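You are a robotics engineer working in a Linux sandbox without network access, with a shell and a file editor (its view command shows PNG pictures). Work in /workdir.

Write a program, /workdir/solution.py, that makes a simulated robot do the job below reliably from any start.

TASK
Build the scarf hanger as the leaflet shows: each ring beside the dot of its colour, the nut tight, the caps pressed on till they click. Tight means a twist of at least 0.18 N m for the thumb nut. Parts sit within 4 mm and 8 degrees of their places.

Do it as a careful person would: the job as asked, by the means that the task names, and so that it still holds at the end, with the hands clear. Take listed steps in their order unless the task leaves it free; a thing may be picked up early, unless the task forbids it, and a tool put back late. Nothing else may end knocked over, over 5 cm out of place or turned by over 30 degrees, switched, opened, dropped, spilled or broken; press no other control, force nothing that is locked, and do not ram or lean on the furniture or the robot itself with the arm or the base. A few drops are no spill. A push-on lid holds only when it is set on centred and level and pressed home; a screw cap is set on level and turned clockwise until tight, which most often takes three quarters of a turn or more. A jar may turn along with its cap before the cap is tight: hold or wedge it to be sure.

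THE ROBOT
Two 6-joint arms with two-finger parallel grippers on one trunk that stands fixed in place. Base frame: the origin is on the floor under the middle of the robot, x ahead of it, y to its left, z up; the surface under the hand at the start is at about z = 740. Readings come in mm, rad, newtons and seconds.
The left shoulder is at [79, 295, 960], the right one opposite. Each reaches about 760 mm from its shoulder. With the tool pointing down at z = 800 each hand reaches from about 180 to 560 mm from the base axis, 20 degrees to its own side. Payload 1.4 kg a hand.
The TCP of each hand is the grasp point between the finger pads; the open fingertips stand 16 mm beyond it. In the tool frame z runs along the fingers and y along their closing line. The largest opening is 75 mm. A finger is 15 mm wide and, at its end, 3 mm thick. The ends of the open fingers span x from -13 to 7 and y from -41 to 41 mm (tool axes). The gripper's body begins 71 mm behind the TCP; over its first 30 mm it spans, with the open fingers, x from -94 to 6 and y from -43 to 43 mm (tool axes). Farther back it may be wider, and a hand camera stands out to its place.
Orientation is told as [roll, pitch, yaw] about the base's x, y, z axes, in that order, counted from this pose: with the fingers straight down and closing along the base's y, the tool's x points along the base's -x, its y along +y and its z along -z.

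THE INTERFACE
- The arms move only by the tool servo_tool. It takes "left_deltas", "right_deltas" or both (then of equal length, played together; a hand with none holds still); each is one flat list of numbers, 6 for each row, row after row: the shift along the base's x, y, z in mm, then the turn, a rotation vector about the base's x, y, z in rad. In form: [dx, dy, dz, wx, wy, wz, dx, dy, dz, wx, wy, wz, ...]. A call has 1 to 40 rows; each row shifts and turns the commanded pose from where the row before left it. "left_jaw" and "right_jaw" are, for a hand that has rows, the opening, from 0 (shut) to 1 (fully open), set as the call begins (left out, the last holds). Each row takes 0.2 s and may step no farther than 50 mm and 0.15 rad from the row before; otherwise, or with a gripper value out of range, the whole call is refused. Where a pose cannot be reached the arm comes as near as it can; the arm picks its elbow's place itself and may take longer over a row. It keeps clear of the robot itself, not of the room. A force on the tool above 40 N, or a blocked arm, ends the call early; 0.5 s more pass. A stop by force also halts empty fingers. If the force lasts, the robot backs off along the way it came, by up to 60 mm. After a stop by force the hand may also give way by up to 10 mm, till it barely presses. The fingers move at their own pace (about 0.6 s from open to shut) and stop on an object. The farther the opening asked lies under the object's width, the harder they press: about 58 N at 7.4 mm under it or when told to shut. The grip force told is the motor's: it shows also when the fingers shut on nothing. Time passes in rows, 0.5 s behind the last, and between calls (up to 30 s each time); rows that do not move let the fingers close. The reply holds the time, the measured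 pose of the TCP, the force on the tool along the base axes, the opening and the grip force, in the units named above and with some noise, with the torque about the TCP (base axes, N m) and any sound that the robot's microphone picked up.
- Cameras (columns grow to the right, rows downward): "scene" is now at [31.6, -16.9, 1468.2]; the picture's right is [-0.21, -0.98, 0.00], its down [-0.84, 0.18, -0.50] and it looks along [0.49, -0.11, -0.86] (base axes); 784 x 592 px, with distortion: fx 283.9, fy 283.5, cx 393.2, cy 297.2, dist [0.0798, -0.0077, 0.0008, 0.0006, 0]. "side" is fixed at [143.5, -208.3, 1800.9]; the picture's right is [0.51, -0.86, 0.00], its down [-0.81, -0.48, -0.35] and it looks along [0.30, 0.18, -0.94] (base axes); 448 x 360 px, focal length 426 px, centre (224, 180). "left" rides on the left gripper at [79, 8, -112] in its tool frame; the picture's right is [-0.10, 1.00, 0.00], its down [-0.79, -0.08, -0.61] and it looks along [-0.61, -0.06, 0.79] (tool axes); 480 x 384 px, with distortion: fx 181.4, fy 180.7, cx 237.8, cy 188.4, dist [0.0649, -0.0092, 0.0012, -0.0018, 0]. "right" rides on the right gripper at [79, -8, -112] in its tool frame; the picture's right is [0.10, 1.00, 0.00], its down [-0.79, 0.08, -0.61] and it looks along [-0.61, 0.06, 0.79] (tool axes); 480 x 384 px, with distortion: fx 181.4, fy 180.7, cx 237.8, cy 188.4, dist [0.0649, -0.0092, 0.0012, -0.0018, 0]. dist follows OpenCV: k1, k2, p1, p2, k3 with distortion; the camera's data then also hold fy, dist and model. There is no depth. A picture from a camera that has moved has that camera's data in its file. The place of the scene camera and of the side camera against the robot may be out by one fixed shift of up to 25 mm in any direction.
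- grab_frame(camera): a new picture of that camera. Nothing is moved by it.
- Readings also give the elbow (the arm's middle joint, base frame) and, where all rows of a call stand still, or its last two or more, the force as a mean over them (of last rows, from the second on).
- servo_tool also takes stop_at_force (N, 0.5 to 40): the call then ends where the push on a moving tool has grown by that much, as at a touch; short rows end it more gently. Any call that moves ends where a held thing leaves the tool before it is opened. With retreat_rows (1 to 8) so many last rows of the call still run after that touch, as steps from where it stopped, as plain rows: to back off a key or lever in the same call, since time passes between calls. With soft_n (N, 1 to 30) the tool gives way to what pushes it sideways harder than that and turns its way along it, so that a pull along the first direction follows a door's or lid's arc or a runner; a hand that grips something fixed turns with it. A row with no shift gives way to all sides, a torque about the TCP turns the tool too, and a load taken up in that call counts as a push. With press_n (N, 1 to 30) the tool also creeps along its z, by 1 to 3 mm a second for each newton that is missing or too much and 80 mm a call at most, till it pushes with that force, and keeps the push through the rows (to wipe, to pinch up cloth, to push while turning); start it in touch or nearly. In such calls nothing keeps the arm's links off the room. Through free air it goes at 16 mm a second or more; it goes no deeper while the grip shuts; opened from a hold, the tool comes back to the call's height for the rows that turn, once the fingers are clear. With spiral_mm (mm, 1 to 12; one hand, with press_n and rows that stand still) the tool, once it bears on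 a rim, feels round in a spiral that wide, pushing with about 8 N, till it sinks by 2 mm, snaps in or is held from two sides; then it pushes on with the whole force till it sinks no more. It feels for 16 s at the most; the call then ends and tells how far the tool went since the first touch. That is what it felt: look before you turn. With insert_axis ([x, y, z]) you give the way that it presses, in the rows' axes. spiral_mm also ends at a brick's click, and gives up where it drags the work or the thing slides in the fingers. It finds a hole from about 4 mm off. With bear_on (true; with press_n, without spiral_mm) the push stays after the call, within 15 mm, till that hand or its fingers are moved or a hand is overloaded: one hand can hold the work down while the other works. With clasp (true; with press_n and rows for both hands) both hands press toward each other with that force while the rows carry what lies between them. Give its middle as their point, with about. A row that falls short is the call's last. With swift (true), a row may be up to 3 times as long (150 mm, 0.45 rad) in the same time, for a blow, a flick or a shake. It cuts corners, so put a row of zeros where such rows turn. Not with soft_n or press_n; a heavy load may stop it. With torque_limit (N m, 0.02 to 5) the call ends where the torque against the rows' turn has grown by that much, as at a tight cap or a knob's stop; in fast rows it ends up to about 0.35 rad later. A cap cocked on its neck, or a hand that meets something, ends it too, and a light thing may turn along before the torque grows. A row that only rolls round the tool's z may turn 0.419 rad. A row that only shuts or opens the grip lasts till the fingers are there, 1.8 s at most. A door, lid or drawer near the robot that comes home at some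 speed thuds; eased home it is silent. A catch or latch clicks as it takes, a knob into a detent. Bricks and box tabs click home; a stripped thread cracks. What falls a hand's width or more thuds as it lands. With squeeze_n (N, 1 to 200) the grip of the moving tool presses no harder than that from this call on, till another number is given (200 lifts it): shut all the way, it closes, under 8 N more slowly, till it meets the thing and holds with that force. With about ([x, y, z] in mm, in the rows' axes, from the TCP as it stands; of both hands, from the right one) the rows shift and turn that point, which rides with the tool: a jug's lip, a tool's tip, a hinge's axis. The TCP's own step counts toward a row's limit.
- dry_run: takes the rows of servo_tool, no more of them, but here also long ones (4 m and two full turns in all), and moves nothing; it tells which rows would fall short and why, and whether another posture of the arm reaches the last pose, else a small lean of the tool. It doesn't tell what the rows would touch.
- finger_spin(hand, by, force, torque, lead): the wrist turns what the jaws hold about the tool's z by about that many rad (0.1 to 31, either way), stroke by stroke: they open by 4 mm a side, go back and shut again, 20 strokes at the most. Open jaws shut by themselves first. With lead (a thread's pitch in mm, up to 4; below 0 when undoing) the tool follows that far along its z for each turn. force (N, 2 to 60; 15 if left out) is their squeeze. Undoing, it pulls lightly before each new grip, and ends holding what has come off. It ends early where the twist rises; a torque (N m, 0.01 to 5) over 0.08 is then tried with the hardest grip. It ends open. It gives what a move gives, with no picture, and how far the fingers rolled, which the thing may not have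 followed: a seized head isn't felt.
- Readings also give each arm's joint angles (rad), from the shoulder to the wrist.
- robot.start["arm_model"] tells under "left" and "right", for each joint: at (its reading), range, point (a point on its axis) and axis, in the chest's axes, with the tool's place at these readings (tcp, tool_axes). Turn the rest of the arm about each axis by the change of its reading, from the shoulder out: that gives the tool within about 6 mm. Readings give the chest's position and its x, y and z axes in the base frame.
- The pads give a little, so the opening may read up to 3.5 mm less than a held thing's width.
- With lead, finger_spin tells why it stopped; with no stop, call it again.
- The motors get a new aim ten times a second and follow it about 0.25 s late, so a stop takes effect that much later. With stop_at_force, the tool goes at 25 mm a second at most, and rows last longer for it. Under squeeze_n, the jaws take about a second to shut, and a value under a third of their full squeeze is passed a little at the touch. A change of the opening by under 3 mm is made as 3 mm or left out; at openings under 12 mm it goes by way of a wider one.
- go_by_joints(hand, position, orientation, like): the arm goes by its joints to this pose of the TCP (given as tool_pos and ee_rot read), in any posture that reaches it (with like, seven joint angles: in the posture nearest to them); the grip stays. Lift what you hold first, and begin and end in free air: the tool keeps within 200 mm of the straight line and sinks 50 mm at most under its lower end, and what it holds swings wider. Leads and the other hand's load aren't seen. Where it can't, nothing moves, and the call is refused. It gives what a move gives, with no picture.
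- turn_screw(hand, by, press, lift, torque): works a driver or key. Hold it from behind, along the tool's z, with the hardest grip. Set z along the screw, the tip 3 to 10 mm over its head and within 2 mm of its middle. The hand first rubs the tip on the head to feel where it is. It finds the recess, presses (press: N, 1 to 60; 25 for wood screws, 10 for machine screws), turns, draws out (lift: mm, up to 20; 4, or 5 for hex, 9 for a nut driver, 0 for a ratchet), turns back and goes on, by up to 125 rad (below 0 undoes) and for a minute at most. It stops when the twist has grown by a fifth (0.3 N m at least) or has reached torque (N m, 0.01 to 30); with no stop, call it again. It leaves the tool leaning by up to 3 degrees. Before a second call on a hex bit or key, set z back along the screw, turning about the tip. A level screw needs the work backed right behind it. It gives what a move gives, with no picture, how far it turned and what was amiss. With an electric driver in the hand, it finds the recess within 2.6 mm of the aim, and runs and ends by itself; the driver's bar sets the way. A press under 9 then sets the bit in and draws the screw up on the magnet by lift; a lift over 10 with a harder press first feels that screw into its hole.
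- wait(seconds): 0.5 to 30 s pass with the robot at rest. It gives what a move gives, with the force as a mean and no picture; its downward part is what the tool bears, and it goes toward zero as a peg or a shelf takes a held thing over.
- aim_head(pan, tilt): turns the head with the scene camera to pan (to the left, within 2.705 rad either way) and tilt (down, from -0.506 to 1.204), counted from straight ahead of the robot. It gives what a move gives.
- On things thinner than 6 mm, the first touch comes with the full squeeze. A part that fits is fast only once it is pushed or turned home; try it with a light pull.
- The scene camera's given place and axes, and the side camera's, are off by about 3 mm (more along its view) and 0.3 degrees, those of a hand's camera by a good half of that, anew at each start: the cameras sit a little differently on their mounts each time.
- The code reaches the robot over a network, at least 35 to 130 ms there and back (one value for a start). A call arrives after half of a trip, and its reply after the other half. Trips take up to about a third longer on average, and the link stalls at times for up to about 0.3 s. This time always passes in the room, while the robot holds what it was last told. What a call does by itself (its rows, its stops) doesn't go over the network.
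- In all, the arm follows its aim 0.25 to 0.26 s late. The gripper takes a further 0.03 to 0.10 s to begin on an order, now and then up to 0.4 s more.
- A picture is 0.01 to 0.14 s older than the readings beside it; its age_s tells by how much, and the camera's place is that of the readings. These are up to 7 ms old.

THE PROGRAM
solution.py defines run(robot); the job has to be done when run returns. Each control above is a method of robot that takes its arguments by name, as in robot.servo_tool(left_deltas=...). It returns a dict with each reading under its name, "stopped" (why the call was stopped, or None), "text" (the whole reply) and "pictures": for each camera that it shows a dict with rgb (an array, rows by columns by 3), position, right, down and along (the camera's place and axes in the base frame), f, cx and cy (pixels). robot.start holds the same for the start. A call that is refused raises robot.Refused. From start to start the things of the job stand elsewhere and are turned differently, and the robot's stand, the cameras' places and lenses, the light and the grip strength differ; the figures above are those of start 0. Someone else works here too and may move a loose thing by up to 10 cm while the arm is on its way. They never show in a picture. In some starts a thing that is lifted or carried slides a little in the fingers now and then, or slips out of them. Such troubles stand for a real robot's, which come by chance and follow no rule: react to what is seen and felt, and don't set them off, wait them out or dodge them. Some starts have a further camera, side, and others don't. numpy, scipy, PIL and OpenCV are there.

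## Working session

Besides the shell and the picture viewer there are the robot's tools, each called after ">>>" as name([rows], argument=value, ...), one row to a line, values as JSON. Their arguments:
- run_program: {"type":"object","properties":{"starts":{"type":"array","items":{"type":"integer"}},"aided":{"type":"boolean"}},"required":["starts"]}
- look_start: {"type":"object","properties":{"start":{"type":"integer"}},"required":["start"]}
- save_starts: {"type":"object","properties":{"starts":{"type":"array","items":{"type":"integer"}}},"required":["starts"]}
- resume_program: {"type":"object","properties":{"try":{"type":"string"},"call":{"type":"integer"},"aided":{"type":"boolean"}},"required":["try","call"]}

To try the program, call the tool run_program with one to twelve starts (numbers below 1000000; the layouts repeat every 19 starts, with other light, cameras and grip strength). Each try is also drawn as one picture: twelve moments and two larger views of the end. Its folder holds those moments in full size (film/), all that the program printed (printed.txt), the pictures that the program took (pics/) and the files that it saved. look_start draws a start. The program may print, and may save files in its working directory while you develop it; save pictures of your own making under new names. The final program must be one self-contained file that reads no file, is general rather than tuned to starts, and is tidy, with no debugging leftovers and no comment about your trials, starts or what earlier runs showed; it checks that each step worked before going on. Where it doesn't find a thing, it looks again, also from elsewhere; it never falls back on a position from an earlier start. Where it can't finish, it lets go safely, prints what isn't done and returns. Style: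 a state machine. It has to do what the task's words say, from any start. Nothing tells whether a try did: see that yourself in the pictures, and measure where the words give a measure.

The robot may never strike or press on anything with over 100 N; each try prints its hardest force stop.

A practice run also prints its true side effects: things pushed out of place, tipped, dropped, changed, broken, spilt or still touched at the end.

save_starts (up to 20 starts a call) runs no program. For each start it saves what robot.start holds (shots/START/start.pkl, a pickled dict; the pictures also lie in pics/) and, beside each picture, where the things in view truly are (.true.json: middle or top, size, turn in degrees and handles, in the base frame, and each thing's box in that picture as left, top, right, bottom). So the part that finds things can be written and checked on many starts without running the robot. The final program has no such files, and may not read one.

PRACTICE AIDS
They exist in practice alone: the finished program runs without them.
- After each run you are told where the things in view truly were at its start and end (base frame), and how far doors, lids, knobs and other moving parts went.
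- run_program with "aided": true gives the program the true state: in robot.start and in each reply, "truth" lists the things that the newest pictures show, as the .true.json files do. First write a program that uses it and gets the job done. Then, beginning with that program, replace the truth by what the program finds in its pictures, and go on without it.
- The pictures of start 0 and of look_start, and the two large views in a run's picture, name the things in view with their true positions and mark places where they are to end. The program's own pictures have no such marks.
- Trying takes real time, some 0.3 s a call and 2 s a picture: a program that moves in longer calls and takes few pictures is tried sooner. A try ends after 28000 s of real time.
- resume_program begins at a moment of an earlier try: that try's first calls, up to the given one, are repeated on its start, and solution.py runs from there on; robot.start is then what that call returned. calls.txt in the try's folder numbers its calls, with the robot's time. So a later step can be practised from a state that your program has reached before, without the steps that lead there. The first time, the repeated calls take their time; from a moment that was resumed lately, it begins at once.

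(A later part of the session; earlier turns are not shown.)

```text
start 63: the program ran to its end; ended at 1691 s after 769 calls; force stops 0; side effects: none; picture: runs/030_start63/film.png
truly, at the start (base frame, mm): hanger bar middle [542.0, -105.0, 755.0], turned -90.0 degrees; hanger ring middle [621.0, -582.0, 746.0], turned -96.0 degrees; hanger ring middle [718.0, -442.0, 746.0], turned 103.0 degrees; hanger ring middle [478.0, -392.0, 746.0], turned -78.0 degrees; hanger ring middle [572.0, -480.0, 746.0], turned 179.0 degrees; hanger ring middle [594.0, -365.0, 746.0], turned -107.0 degrees; hanger hook middle [604.0, 340.0, 746.0], turned 143.0 degrees; clamp disc middle [446.0, 234.0, 744.0], turned 39.0 degrees; thumb nut middle [611.0, 174.0, 746.0], turned 134.0 degrees; ring cap middle [461.0, 70.0, 747.0], turned 106.0 degrees; ring cap middle [622.0, 77.0, 747.0], turned 49.0 degrees; ring cap middle [437.0, 132.0, 747.0], turned -70.0 degrees; ring cap middle [534.0, 234.0, 747.0], turned 33.0 degrees; ring cap middle [505.0, 325.0, 747.0], turned -58.0 degrees; red tape gun middle [324.0, 484.0, 769.0], turned 10.0 degrees; perfume roller middle [230.0, -725.0, 774.0], turned -90.0 degrees
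truly, at the end (base frame, mm): hanger bar middle [508.0, -161.0, 756.0], turned -89.0 degrees; hanger ring middle [450.0, -6.0, 746.0], turned -90.0 degrees; hanger ring middle [718.0, -442.0, 746.0], turned 103.0 degrees; hanger ring middle [499.0, -443.0, 746.0], turned -11.0 degrees; hanger ring middle [588.0, -276.0, 746.0], turned 122.0 degrees; hanger ring middle [545.0, 27.0, 746.0], turned 34.0 degrees; hanger hook middle [568.0, -161.0, 746.0], turned -90.0 degrees; clamp disc middle [526.0, -161.0, 756.0], turned 27.0 degrees; thumb nut middle [526.0, -161.0, 766.0], turned 111.0 degrees; ring cap middle [461.0, 70.0, 747.0], turned 106.0 degrees; ring cap middle [622.0, 77.0, 747.0], turned 49.0 degrees; ring cap middle [437.0, 132.0, 747.0], turned -70.0 degrees; ring cap middle [534.0, 234.0, 747.0], turned 33.0 degrees; ring cap middle [505.0, 325.0, 747.0], turned -58.0 degrees; red tape gun middle [324.0, 484.0, 769.0], turned 10.0 degrees; perfume roller middle [230.0, -725.0, 774.0], turned -90.0 degrees
truly, parts that move: brown carton right bottom flap turns from 90 (shut) to 0 (open) degrees: -0 at the start, -0 to -0 on the way, -0 at the end
 [-22.43 -30.55  -2.09   6.  ] 47.00 [ 672.31 -449.69] [488.03 113.41] False 6.87
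== 766 PICK 1664s real 1321
pick orange ring n104/0.83 p[ 676.91 -452.48  737.53] r[  0.3    0.28 102.53] sw-0.02 [ 4.6  -2.8  -2.47]
== 769 PLAN 1691s real 1330
Trying to choose the next step: no hand can bring the orange ring to its place.
== 769 RECOVER 1691s real 1337
== 769 SURVEY 1691s real 1337
== 769 FINISH 1691s real 1337
Not done: orange ring, green ring, blue ring, purple ring, cap, cap, cap, cap, cap.
---------------------------------------------------------------------------------------------------------------------------------------------------------------------------------------------------------------------------------------------------------------------------------------------------------------------------------------------------------------------------------------------------------------------------------------------------------------------------------------------------------------------------------------------------------------------------------------------------------------------------------------------------------------------------------------------------------------------------------------------------------------------------------------------------------------------------------------------------------------------------------------------------------------------------------------------------------------------------------------------------------------------------------------------------------------------------------------------------------------------------------------------------------------------------------------------------------------------------------------------------------------------------------------------------------------------------------------------------------------------------------------------------------------------------------------------------------------------------------------------------------------------------------------------------------------------------------------------------------------------------------------------------------------------------------------------------------------------------------------------------------------------------------------------------------------------------------------------------------------------------------------------------------------------------------------------------------------------------------------------------------------------------------------------------------------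-----------------

start 65: the program ran to its end; ended at 2159 s after 1085 calls; force stops 0; side effects: none; picture: runs/030_start65/film.png
truly, at the start (base frame, mm): hanger bar middle [449.0, 6.0, 755.0], turned 94.0 degrees; hanger ring middle [525.0, -459.0, 746.0], turned -126.0 degrees; hanger ring middle [620.0, -332.0, 746.0], turned -174.0 degrees; hanger ring middle [398.0, -277.0, 746.0], turned -94.0 degrees; hanger ring middle [400.0, -434.0, 746.0], turned -149.0 degrees; hanger ring middle [507.0, -290.0, 746.0], turned -80.0 degrees; hanger hook middle [570.0, 365.0, 746.0], turned 129.0 degrees; clamp disc middle [539.0, -9.0, 744.0], turned 20.0 degrees; thumb nut middle [483.0, 251.0, 746.0], turned -88.0 degrees; ring cap middle [443.0, 236.0, 747.0], turned -10.0 degrees; ring cap middle [332.0, 219.0, 747.0], turned 14.0 degrees; ring cap middle [359.0, 366.0, 747.0], turned -162.0 degrees; ring cap middle [480.0, 336.0, 747.0], turned -101.0 degrees; ring cap middle [447.0, 415.0, 747.0], turned -175.0 degrees; lip balm middle [290.0, -625.0, 772.0], turned -90.0 degrees; rolled undercap middle [210.0, -625.0, 775.0], turned -90.0 degrees
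truly, at the end (base frame, mm): hanger bar middle [400.0, 2.0, 756.0], turned 87.0 degrees; hanger ring middle [448.0, -156.0, 746.0], turned 88.0 degrees; hanger ring middle [452.0, -78.0, 746.0], turned 88.0 degrees; hanger ring middle [456.0, 0.0, 746.0], turned 87.0 degrees; hanger ring middle [461.0, 78.0, 746.0], turned 88.0 degrees; hanger ring middle [466.0, 156.0, 746.0], turned 88.0 degrees; hanger hook middle [340.0, 6.0, 746.0], turned 87.0 degrees; clamp disc middle [383.0, 4.0, 756.0], turned -23.0 degrees; thumb nut middle [383.0, 3.0, 766.0], turned -122.0 degrees; ring cap middle [426.0, 1.0, 758.0], turned -6.0 degrees; ring cap middle [435.0, 156.0, 758.0], turned 9.0 degrees; ring cap middle [421.0, -77.0, 758.0], turned 140.0 degrees; ring cap middle [430.0, 78.0, 758.0], turned -98.0 degrees; ring cap middle [416.0, -155.0, 758.0], turned -171.0 degrees; red tape gun middle [224.0, 584.0, 769.0], turned 10.0 degrees; rolled undercap middle [210.0, -625.0, 775.0], turned -90.0 degrees
15.80
slid [ 0.37  0.02 -0.01] [-0.    0.31 -0.  ]
sight [ 0.31 -0.27  3.98] [ 0.29 -0.66  0.  ]
SUNK 0 4.12 [ 0.31 -0.27] 0.96 [0. 0.]
DEPTH 4.12 [ 0.31 -0.27] 0.96
  press 15.63 3.04 5.00
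  press 15.23 5.14 9.60
  press 14.92 6.42 14.30
  press 14.41 8.74 18.80
  TEXT 1080 heard: snap
  press 13.32 10.10 22.70
== 1083 SURVEY 2150s real 1599
survey n120/0.92 p[405.73  -0.37 740.11] r[-0.08  0.03 86.51] sw-0.04 []
== 1085 PLAN 2158s real 1603
== 1085 FINISH 2158s real 1603
The hanger is built.
--------------------------------------------------------------------------------------------------------------------------------------------------------------------------------------------------------------------------------------------------------------------------------------------------------------------------------------------------------------------------------------------------------------------------------------------------------------------------------------------------------------------------------------------------------------------------------------------------------------------------------------------------------------------------------------------------------------------------------------------------------------------------------------------------------------------------------------------------------------------------------------------------------------------------------------------------------------------------------------------------------------------------------------------------------------------------------------------------------------------------------------------------------------------------------------------------------------------------------------------------------------------------------------------------------------------------------------------------------------------------------------------------------------------------------------------------------------------------------------------------------------------------------------------------------------------------------------------------------------------------------------------------------------------------------------------------------------------------------------------------------------------------------------------------------------------------------------------------------------------------------------------------------------------------------------------------------------------------------------------------------------------------------------------------------------------------------

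start 68: the program ran to its end; ended at 1720 s after 968 calls; force stops 0; side effects: none; picture: runs/030_start68/film.png
truly, at the start (base frame, mm): hanger bar middle [462.0, -103.0, 755.0], turned -86.0 degrees; hanger ring middle [536.0, -505.0, 746.0], turned -29.0 degrees; hanger ring middle [659.0, -427.0, 746.0], turned 3.0 degrees; hanger ring middle [426.0, -400.0, 746.0], turned 169.0 degrees; hanger ring middle [415.0, -514.0, 746.0], turned 99.0 degrees; hanger ring middle [555.0, -378.0, 746.0], turned -77.0 degrees; hanger hook middle [643.0, 276.0, 746.0], turned -179.0 degrees; clamp disc middle [570.0, 315.0, 744.0], turned 54.0 degrees; thumb nut middle [548.0, 66.0, 746.0], turned -14.0 degrees; ring cap middle [473.0, 177.0, 747.0], turned 88.0 degrees; ring cap middle [521.0, 158.0, 747.0], turned -148.0 degrees; ring cap middle [459.0, 128.0, 747.0], turned -175.0 degrees; ring cap middle [502.0, 253.0, 747.0], turned -118.0 degrees; ring cap middle [403.0, 307.0, 747.0], turned -164.0 degrees; red tape gun middle [274.0, 484.0, 769.0], turned 10.0 degrees; brown carton right top flap middle [325.0, 710.0, 744.0], turned to -0.0 degrees (shut 90.0, open 0.0)
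truly, at the end (base frame, mm): hanger bar middle [452.0, -97.0, 756.0], turned -92.0 degrees; hanger ring middle [400.0, 62.0, 746.0], turned -94.0 degrees; hanger ring middle [398.0, -17.0, 746.0], turned -92.0 degrees; hanger ring middle [395.0, -96.0, 746.0], turned -91.0 degrees; hanger ring middle [393.0, -173.0, 746.0], turned -93.0 degrees; hanger ring middle [390.0, -252.0, 746.0], turned -92.0 degrees; hanger hook middle [512.0, -100.0, 746.0], turned -92.0 degrees; clamp disc middle [470.0, -98.0, 756.0], turned 48.0 degrees; thumb nut middle [470.0, -97.0, 766.0], turned -45.0 degrees; ring cap middle [431.0, 60.0, 758.0], turned 94.0 degrees; ring cap middle [422.0, -252.0, 758.0], turned -142.0 degrees; ring cap middle [429.0, -18.0, 758.0], turned -170.0 degrees; ring cap middle [427.0, -96.0, 758.0], turned -115.0 degrees; ring cap middle [424.0, -174.0, 758.0], turned -158.0 degrees; red tape gun middle [274.0, 484.0, 769.0], turned 10.0 degrees; perfume roller middle [180.0, -725.0, 774.0], turned -90.0 degrees
truly, parts that move: brown carton right top flap turns from 90 (shut) to 0 (open) degrees: -0 at the start, -0 to -0 on the way, -0 at the end; brown carton right wall turns from 90 (shut) to 0 (open) degrees: 2 at the start, 2 to 2 on the way, 2 at the end
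.22 [ 0.13 -0.03 -0.  ] 15.20
slid [-0.11  0.11  0.04] [ 0.01  0.25 -0.  ]
sight [-0.51 -0.83  1.73] [-0.19 -0.06 -0.  ]
SUNK 0 6.37 [-0.51 -0.83] 0.90 [0. 0.]
DEPTH 6.37 [-0.51 -0.83] 0.90
  press 14.37 4.58 5.70
  press 14.17 7.51 10.50
  press 13.76 10.13 15.10
  TEXT 963 heard: snap
  press 12.86 13.01 19.20
== 966 SURVEY 1713s real 1380
survey n118/0.93 p[464.73 -91.24 738.42] r[  0.16   0.04 -91.49] sw-0.04 []
== 968 PLAN 1720s real 1384
== 968 FINISH 1720s real 1384
The hanger is built.
-----------------------------------------------------------------------------------------------------------------------------------------------------------------------------------------------------------------------------------------------------------------------------------------------------------------------------------------------------------------------------------------------------------------------------------------------------------------------------------------------------------------------------------------------------------------------------------------------------------------------------------------------------------------------------------------------------------------------------------------------------------------------------------------------------------------------------------------------------------------------------------------------------------------------------------------------------------------------------------------------------------------------------------------------------------------------------------------------------------------------------------------------------------------------------------------------------------------------------------------------------------------------------------------------------------------------------------------------------------------------------------------------------------------------------------------------------------------------------------------------------------------------------------------------------------------------------------------------------------------------------------------------------------------------------------------------------------------------------------------------------------------------------------------------------------------------------------------------------------------------------------------------------------------------------------------------------------------------------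---------------------------------------------------------------------------------------------------

start 69: the program ran to its end; ended at 1729 s after 897 calls; force stops 0; side effects: none; picture: runs/030_start69/film.png
truly, at the start (base frame, mm): hanger bar middle [482.0, -119.0, 755.0], turned 68.0 degrees; hanger ring middle [601.0, -517.0, 746.0], turned -74.0 degrees; hanger ring middle [679.0, -399.0, 746.0], turned -134.0 degrees; hanger ring middle [425.0, -388.0, 746.0], turned -58.0 degrees; hanger ring middle [485.0, -508.0, 746.0], turned 128.0 degrees; hanger ring middle [540.0, -391.0, 746.0], turned -70.0 degrees; hanger hook middle [545.0, 251.0, 746.0], turned 50.0 degrees; clamp disc middle [689.0, 201.0, 744.0], turned -164.0 degrees; thumb nut middle [583.0, 158.0, 746.0], turned -151.0 degrees; ring cap middle [424.0, 150.0, 747.0], turned 150.0 degrees; ring cap middle [476.0, 149.0, 747.0], turned -72.0 degrees; ring cap middle [447.0, 108.0, 747.0], turned 113.0 degrees; ring cap middle [519.0, 146.0, 747.0], turned -108.0 degrees; ring cap middle [395.0, 231.0, 747.0], turned -33.0 degrees; red tape gun middle [274.0, 484.0, 769.0], turned 10.0 degrees; brown carton right top flap middle [325.0, 710.0, 744.0], turned to -0.0 degrees (shut 90.0, open 0.0)
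truly, at the end (base frame, mm): hanger bar middle [457.0, -119.0, 756.0], turned 80.0 degrees; hanger ring middle [484.0, -284.0, 746.0], turned 78.0 degrees; hanger ring middle [498.0, -207.0, 746.0], turned 78.0 degrees; hanger ring middle [512.0, -130.0, 746.0], turned 79.0 degrees; hanger ring middle [526.0, -53.0, 746.0], turned 78.0 degrees; hanger ring middle [541.0, 24.0, 746.0], turned 79.0 degrees; hanger hook middle [397.0, -109.0, 746.0], turned 81.0 degrees; clamp disc middle [439.0, -116.0, 756.0], turned -179.0 degrees; thumb nut middle [439.0, -116.0, 766.0], turned -156.0 degrees; ring cap middle [482.0, -124.0, 758.0], turned 147.0 degrees; ring cap middle [496.0, -47.0, 758.0], turned -76.0 degrees; ring cap middle [510.0, 30.0, 758.0], turned 110.0 degrees; ring cap middle [454.0, -277.0, 758.0], turned -113.0 degrees; ring cap middle [468.0, -200.0, 758.0], turned -40.0 degrees; red tape gun middle [274.0, 484.0, 769.0], turned 10.0 degrees; brown carton right wall middle [240.0, 710.0, 744.0], turned to 2.0 degrees (shut 90.0, open 0.0)
truly, parts that move: brown carton right top flap turns from 90 (shut) to 0 (open) degrees: -0 at the start, -0 to -0 on the way, -0 at the end; brown carton right wall turns from 90 (shut) to 0 (open) degrees: 2 at the start, 2 to 2 on the way, 2 at the end
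99] [ 0.43 -1.08  0.  ]
SUNK 0 4.11 [-0.   -0.27] 0.55 [0. 0.]
DEPTH 4.11 [-0.   -0.27] 0.55
  press 13.93 0.40 2.70
  press 13.52 3.10 7.30
  press 13.02 3.86 11.80
  press 12.73 4.99 16.50
  press 12.31 6.30 21.10
  press 11.85 7.26 25.60
  press 11.37 8.63 30.10
  TEXT 891 heard: snap
  press 10.10 9.96 33.80
== 894 SURVEY 1718s real 1313
survey n116/0.97 p[ 461.92 -128.09  738.9 ] r[-0.15 -0.15 79.7 ] sw-0.02 []
== 897 PLAN 1729s real 1318
== 897 FINISH 1729s real 1318
The hanger is built.
-----------------------------------------------------------------------------------------------------------------------------------------------------------------------------------------------------------------------------------------------------------------------------------------------------------------------------------------------------------------------------------------------------------------------------------------------------------------------------------------------------------------------------------------------------------------------------------------------------------------------------------------------------------------------------------------------------------------------------------------------------------------------------------------------------------------------------------------------------------------------------------------------------------------------------------------------------------------------------------------------------------------------------------------------------------------------------------------------------------------------------------------------------------------------------------------------------------------------------------------------------------------------------------------------------------------------------------------------------------------------------------------------------------------------------------------------------------------------------------------------------------------------------------------------------------------------------------------------------------------------------------------------------------------------------------------------------------------------------------------------------------------------------------------------------------------------------------------------------------------------------------------------------------------------------------------------------------------------------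---------------------------------------------------------------------------------------------------

start 71: the program ran to its end; ended at 1430 s after 762 calls; force stops 0; side effects: none; picture: runs/030_start71/film.png
truly, at the start (base frame, mm): hanger bar middle [440.0, -3.0, 755.0], turned -90.0 degrees; hanger ring middle [484.0, -406.0, 746.0], turned 9.0 degrees; hanger ring middle [609.0, -337.0, 746.0], turned -119.0 degrees; hanger ring middle [396.0, -277.0, 746.0], turned 19.0 degrees; hanger ring middle [369.0, -402.0, 746.0], turned -150.0 degrees; hanger ring middle [497.0, -303.0, 746.0], turned -86.0 degrees; hanger hook middle [603.0, 378.0, 746.0], turned 63.0 degrees; clamp disc middle [455.0, 393.0, 744.0], turned -165.0 degrees; thumb nut middle [540.0, 289.0, 746.0], turned 11.0 degrees; ring cap middle [359.0, 172.0, 747.0], turned 24.0 degrees; ring cap middle [567.0, 238.0, 747.0], turned -81.0 degrees; ring cap middle [343.0, 338.0, 747.0], turned 68.0 degrees; ring cap middle [468.0, 260.0, 747.0], turned 81.0 degrees; ring cap middle [349.0, 425.0, 747.0], turned -90.0 degrees; red tape gun middle [224.0, 584.0, 769.0], turned 10.0 degrees; leaflet middle [625.0, -21.0, 888.0], turned -94.0 degrees
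truly, at the end (base frame, mm): hanger bar middle [428.0, -5.0, 756.0], turned -97.0 degrees; hanger ring middle [391.0, 157.0, 746.0], turned -97.0 degrees; hanger ring middle [381.0, 80.0, 746.0], turned -97.0 degrees; hanger ring middle [371.0, 3.0, 746.0], turned -98.0 degrees; hanger ring middle [361.0, -75.0, 746.0], turned -98.0 degrees; hanger ring middle [352.0, -152.0, 746.0], turned -98.0 degrees; hanger hook middle [488.0, -12.0, 746.0], turned -95.0 degrees; clamp disc middle [445.0, -8.0, 756.0], turned 177.0 degrees; thumb nut middle [446.0, -8.0, 766.0], turned -26.0 degrees; ring cap middle [393.0, -80.0, 758.0], turned 19.0 degrees; ring cap middle [383.0, -157.0, 758.0], turned -164.0 degrees; ring cap middle [413.0, 75.0, 758.0], turned 68.0 degrees; ring cap middle [423.0, 153.0, 758.0], turned 78.0 degrees; ring cap middle [403.0, -2.0, 758.0], turned -91.0 degrees; red tape gun middle [224.0, 584.0, 769.0], turned 10.0 degrees; rolled undercap middle [210.0, -625.0, 775.0], turned -90.0 degrees
 r[  -0.39   -0.39 -125.93] sw0.08 [ 0.11 -0.07  0.  ] 15.40
slid [ 0.24  0.09 -0.01] [0.01 0.98 0.  ]
sight [ 0.03 -0.33  2.65] [-0.36 -0.36 -0.  ]
SUNK 0 5.45 [ 0.03 -0.33] 0.42 [0. 0.]
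DEPTH 5.45 [ 0.03 -0.33] 0.42
  press 13.50 3.89 5.20
  press 13.00 6.61 9.70
  TEXT 757 heard: snap
  press 11.71 9.55 13.40
== 760 SURVEY 1421s real 1145
survey n134/0.95 p[416.63   1.66 739.85] r[  0.11  -0.07 -97.57] sw-0.05 []
== 762 PLAN 1430s real 1150
== 762 FINISH 1430s real 1150
The hanger is built.
--------------------------------------------------------------------------------------------------------------------------------------------------------------------------------------------------------------------------------------------------------------------------------------------------------------------------------------------------------------------------------------------------------------------------------------------------------------------------------------------------------------------------------------------------------------------------------------------------------------------------------------------------------------------------------------------------------------------------------------------------------------------------------------------------------------------------------------------------------------------------------------------------------------------------------------------------------------------------------------------------------------------------------------------------------------------------------------------------------------------------------------------------------------------------------------------------------------------------------------------------------------------------------------------------------------------------------------------------------------------------------------------------------------------------------------------------------------------------------------------------------------------------------------------------------------------------------------------------------------------------------------------------------------------------------------------------------------------------------------------------------------------------------------------------------------------------------------------------------------------------------------------------------------------------------------------------------------------------------------------------------------------------------------------------------------------------------

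start 72: the program ran to its end; ended at 1659 s after 873 calls; force stops 0; side effects: none; picture: runs/030_start72/film.png
truly, at the start (base frame, mm): hanger bar middle [352.0, 31.0, 755.0], turned 92.0 degrees; hanger ring middle [470.0, -335.0, 746.0], turned -84.0 degrees; hanger ring middle [581.0, -372.0, 746.0], turned -43.0 degrees; hanger ring middle [354.0, -267.0, 746.0], turned -131.0 degrees; hanger ring middle [427.0, -429.0, 746.0], turned -65.0 degrees; hanger ring middle [490.0, -197.0, 746.0], turned 175.0 degrees; hanger hook middle [580.0, 346.0, 746.0], turned 19.0 degrees; clamp disc middle [672.0, 301.0, 744.0], turned 20.0 degrees; thumb nut middle [522.0, 202.0, 746.0], turned -70.0 degrees; ring cap middle [427.0, 205.0, 747.0], turned 121.0 degrees; ring cap middle [380.0, 282.0, 747.0], turned -56.0 degrees; ring cap middle [426.0, 254.0, 747.0], turned 137.0 degrees; ring cap middle [369.0, 339.0, 747.0], turned 28.0 degrees; ring cap middle [472.0, 311.0, 747.0], turned -179.0 degrees; lip balm middle [290.0, -625.0, 772.0], turned -90.0 degrees; rolled undercap middle [210.0, -625.0, 775.0], turned -90.0 degrees
truly, at the end (base frame, mm): hanger bar middle [400.0, -11.0, 756.0], turned 90.0 degrees; hanger ring middle [458.0, -166.0, 746.0], turned 91.0 degrees; hanger ring middle [458.0, -88.0, 746.0], turned 91.0 degrees; hanger ring middle [457.0, -10.0, 746.0], turned 91.0 degrees; hanger ring middle [457.0, 68.0, 746.0], turned 92.0 degrees; hanger ring middle [456.0, 146.0, 746.0], turned 91.0 degrees; hanger hook middle [340.0, -12.0, 746.0], turned 92.0 degrees; clamp disc middle [383.0, -11.0, 756.0], turned -16.0 degrees; thumb nut middle [383.0, -11.0, 766.0], turned -88.0 degrees; ring cap middle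 [427.0, -167.0, 758.0], turned 117.0 degrees; ring cap middle [426.0, -89.0, 758.0], turned -108.0 degrees; ring cap middle [425.0, 67.0, 758.0], turned 133.0 degrees; ring cap middle [426.0, -11.0, 758.0], turned 23.0 degrees; ring cap middle [425.0, 145.0, 758.0], turned 177.0 degrees; rolled undercap middle [210.0, -625.0, 775.0], turned -90.0 degrees; red tape gun middle [224.0, 584.0, 769.0], turned 10.0 degrees
truly, parts that move: brown carton right wall turns from 90 (shut) to 0 (open) degrees: 2 at the start, 2 to 2 on the way, 2 at the end
22  0.21 89.91] sw-0.06 [-0.08  0.01  0.  ] 15.90
slid [ 0.35  0.22 -0.01] [-0.    1.61 -0.  ]
sight [0.41 0.3  1.99] [ 2.04  0.06 -0.  ]
RUBBED 6.11 [0.41 0.3 ] 0.44
DEPTH 6.11 [0.41 0.3 ] 0.44
  press 14.59 2.46 5.70
  press 14.39 4.72 10.50
  press 14.09 6.96 15.20
  TEXT 868 heard: snap
  press 12.78 9.46 18.90
== 871 SURVEY 1651s real 1300
survey n120/0.98 p[404.71  -2.39 739.35] r[-0.1  -0.06 90.19] sw-0.03 []
== 873 PLAN 1659s real 1305
== 873 FINISH 1659s real 1305
The hanger is built.
---------------------------------------------------------------------------------------------------------------------------------------------------------------------------------------------------------------------------------------------------------------------------------------------------------------------------------------------------------------------------------------------------------------------------------------------------------------------------------------------------------------------------------------------------------------------------------------------------------------------------------------------------------------------------------------------------------------------------------------------------------------------------------------------------------------------------------------------------------------------------------------------------------------------------------------------------------------------------------------------------------------------------------------------------------------------------------------------------------------------------------------------------------------------------------------------------------------------------------------------------------------------------------------------------------------------------------------------------------------------------------------------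-----------------------------------------------------------------------------------------------------------------------------------------------------------------------------------------------------------------------------------------------------------------------------------------------------------------------------------------------------------------------------------------------------------------------------------------------------------------------------------------------------------------------------------------------------------------------------------------------------------------------------------------------------------------------------------

start 75: the program ran to its end; ended at 1764 s after 927 calls; force stops 0; side effects: none; picture: runs/030_start75/film.png
truly, at the start (base frame, mm): hanger bar middle [495.0, -172.0, 755.0], turned 116.0 degrees; hanger ring middle [672.0, -556.0, 746.0], turned -78.0 degrees; hanger ring middle [644.0, -458.0, 746.0], turned -5.0 degrees; hanger ring middle [423.0, -436.0, 746.0], turned 160.0 degrees; hanger ring middle [416.0, -542.0, 746.0], turned 111.0 degrees; hanger ring middle [547.0, -454.0, 746.0], turned -86.0 degrees; hanger hook middle [565.0, 233.0, 746.0], turned 37.0 degrees; clamp disc middle [690.0, 244.0, 744.0], turned 6.0 degrees; thumb nut middle [546.0, 125.0, 746.0], turned 20.0 degrees; ring cap middle [406.0, 131.0, 747.0], turned -138.0 degrees; ring cap middle [467.0, 124.0, 747.0], turned 127.0 degrees; ring cap middle [468.0, 231.0, 747.0], turned -57.0 degrees; ring cap middle [444.0, 182.0, 747.0], turned 25.0 degrees; ring cap middle [409.0, 277.0, 747.0], turned -42.0 degrees; red tape gun middle [274.0, 434.0, 769.0], turned 10.0 degrees; brown carton right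 wall middle [240.0, 660.0, 744.0], turned to 2.0 degrees (shut 90.0, open 0.0)
truly, at the end (base frame, mm): hanger bar middle [469.0, -171.0, 756.0], turned 82.0 degrees; hanger ring middle [503.0, -334.0, 746.0], turned 82.0 degrees; hanger ring middle [514.0, -257.0, 746.0], turned 82.0 degrees; hanger ring middle [525.0, -179.0, 746.0], turned 82.0 degrees; hanger ring middle [536.0, -102.0, 746.0], turned 82.0 degrees; hanger ring middle [547.0, -25.0, 746.0], turned 83.0 degrees; hanger hook middle [410.0, -162.0, 746.0], turned 82.0 degrees; clamp disc middle [452.0, -168.0, 756.0], turned -16.0 degrees; thumb nut middle [452.0, -169.0, 766.0], turned -22.0 degrees; ring cap middle [517.0, -20.0, 758.0], turned -144.0 degrees; ring cap middle [494.0, -175.0, 758.0], turned 126.0 degrees; ring cap middle [506.0, -97.0, 758.0], turned -58.0 degrees; ring cap middle [483.0, -252.0, 758.0], turned 22.0 degrees; ring cap middle [472.0, -329.0, 758.0], turned -43.0 degrees; red tape gun middle [274.0, 434.0, 769.0], turned 10.0 degrees; brown carton right wall middle [240.0, 660.0, 744.0], turned to 2.0 degrees (shut 90.0, open 0.0)
truly, parts that move: brown carton right wall turns from 90 (shut) to 0 (open) degrees: 2 at the start, 2 to 2 on the way, 2 at the end
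ht [-0.97 -0.92  4.98] [-1.2   0.16  0.  ]
SUNK 1 3.12 [-0.97 -0.92] 0.40 [-1.46 -0.43]
DEPTH 3.12 [-0.97 -0.92] 0.40
  press 15.27 0.76 4.20
  press 13.37 2.41 7.30
  press 12.96 4.46 11.90
  press 12.55 5.83 16.50
  press 12.05 6.20 21.00
  press 11.55 8.22 25.50
  TEXT 921 heard: snap
  press 10.56 10.44 29.50
== 924 SURVEY 1754s real 1343
survey n96/0.98 p[ 469.02 -186.19  737.72] r[-0.05 -0.15 81.68] sw-0.08 []
== 927 PLAN 1764s real 1348
== 927 FINISH 1764s real 1348
The hanger is built.
-----------------------------------------------------------------------------------------------------------------------------------------------------------------------------------------------------------------------------------------------------------------------------------------------------------------------------------------------------------------------------------------------------------------------------------------------------------------------------------------------------------------------------------------------------------------------------------------------------------------------------------------------------------------------------------------------------------------------------------------------------------------------------------------------------------------------------------------------------------------------------------------------------------------------------------------------------------------------------------------------------------------------------------------------------------------------------------------------------------------------------------------------------------------------------------------------------------------------------------------------------------------------------------------------------------------------------------------------------------------------------------------------------------------------------------------------------------------------------------------------------------------------------------------------------------------------------------------------------------------------------------------------------------------------------------------------------------------------------------------------------------------------------------------------------------------------------------------------------------------------------------------------------------------------------------------------------------------------------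---------------------------------------------------------------------------------------------------
```

```bash
cd /workdir && mkdir -p bak/src_030 && cp src/*.py bak/src_030/ && wc -l src/*.py devtail.py && cat sm.sh && ls runs | tail -20
```

```text
   194 src/a_geom.py
   179 src/b_view.py
   256 src/c_things.py
   226 src/d_arm.py
   206 src/e_bench.py
    95 src/f_survey.py
   275 src/g_plan.py
   587 src/h_job.py
    75 devtail.py
  2093 total
#!/bin/bash
# summary of a run
for d in runs/$1_start*; do echo "#### $d $(grep '^==' $d/printed.txt | tail -1)"; grep -nE "^Trying|TEXT|Traceback|WATCHDOG|^Not done|is built|Error" $d/printed.txt | grep -vE "heard: snap|torque grew" | sed 's/approached as far as the arm can: //' | cut -c1-${3:-150} | awk '{k=$0; gsub(/[0-9]+/,"",k); c[k]++; if (c[k]<=2) print}' | head -${2:-10}; done
029_start45
029_start47
029_start48
029_start49
029_start51
029_start53
029_start54
029_start55
030_start57
030_start58
030_start59
030_start60
030_start61
030_start63
030_start65
030_start68
030_start69
030_start71
030_start72
030_start75
```

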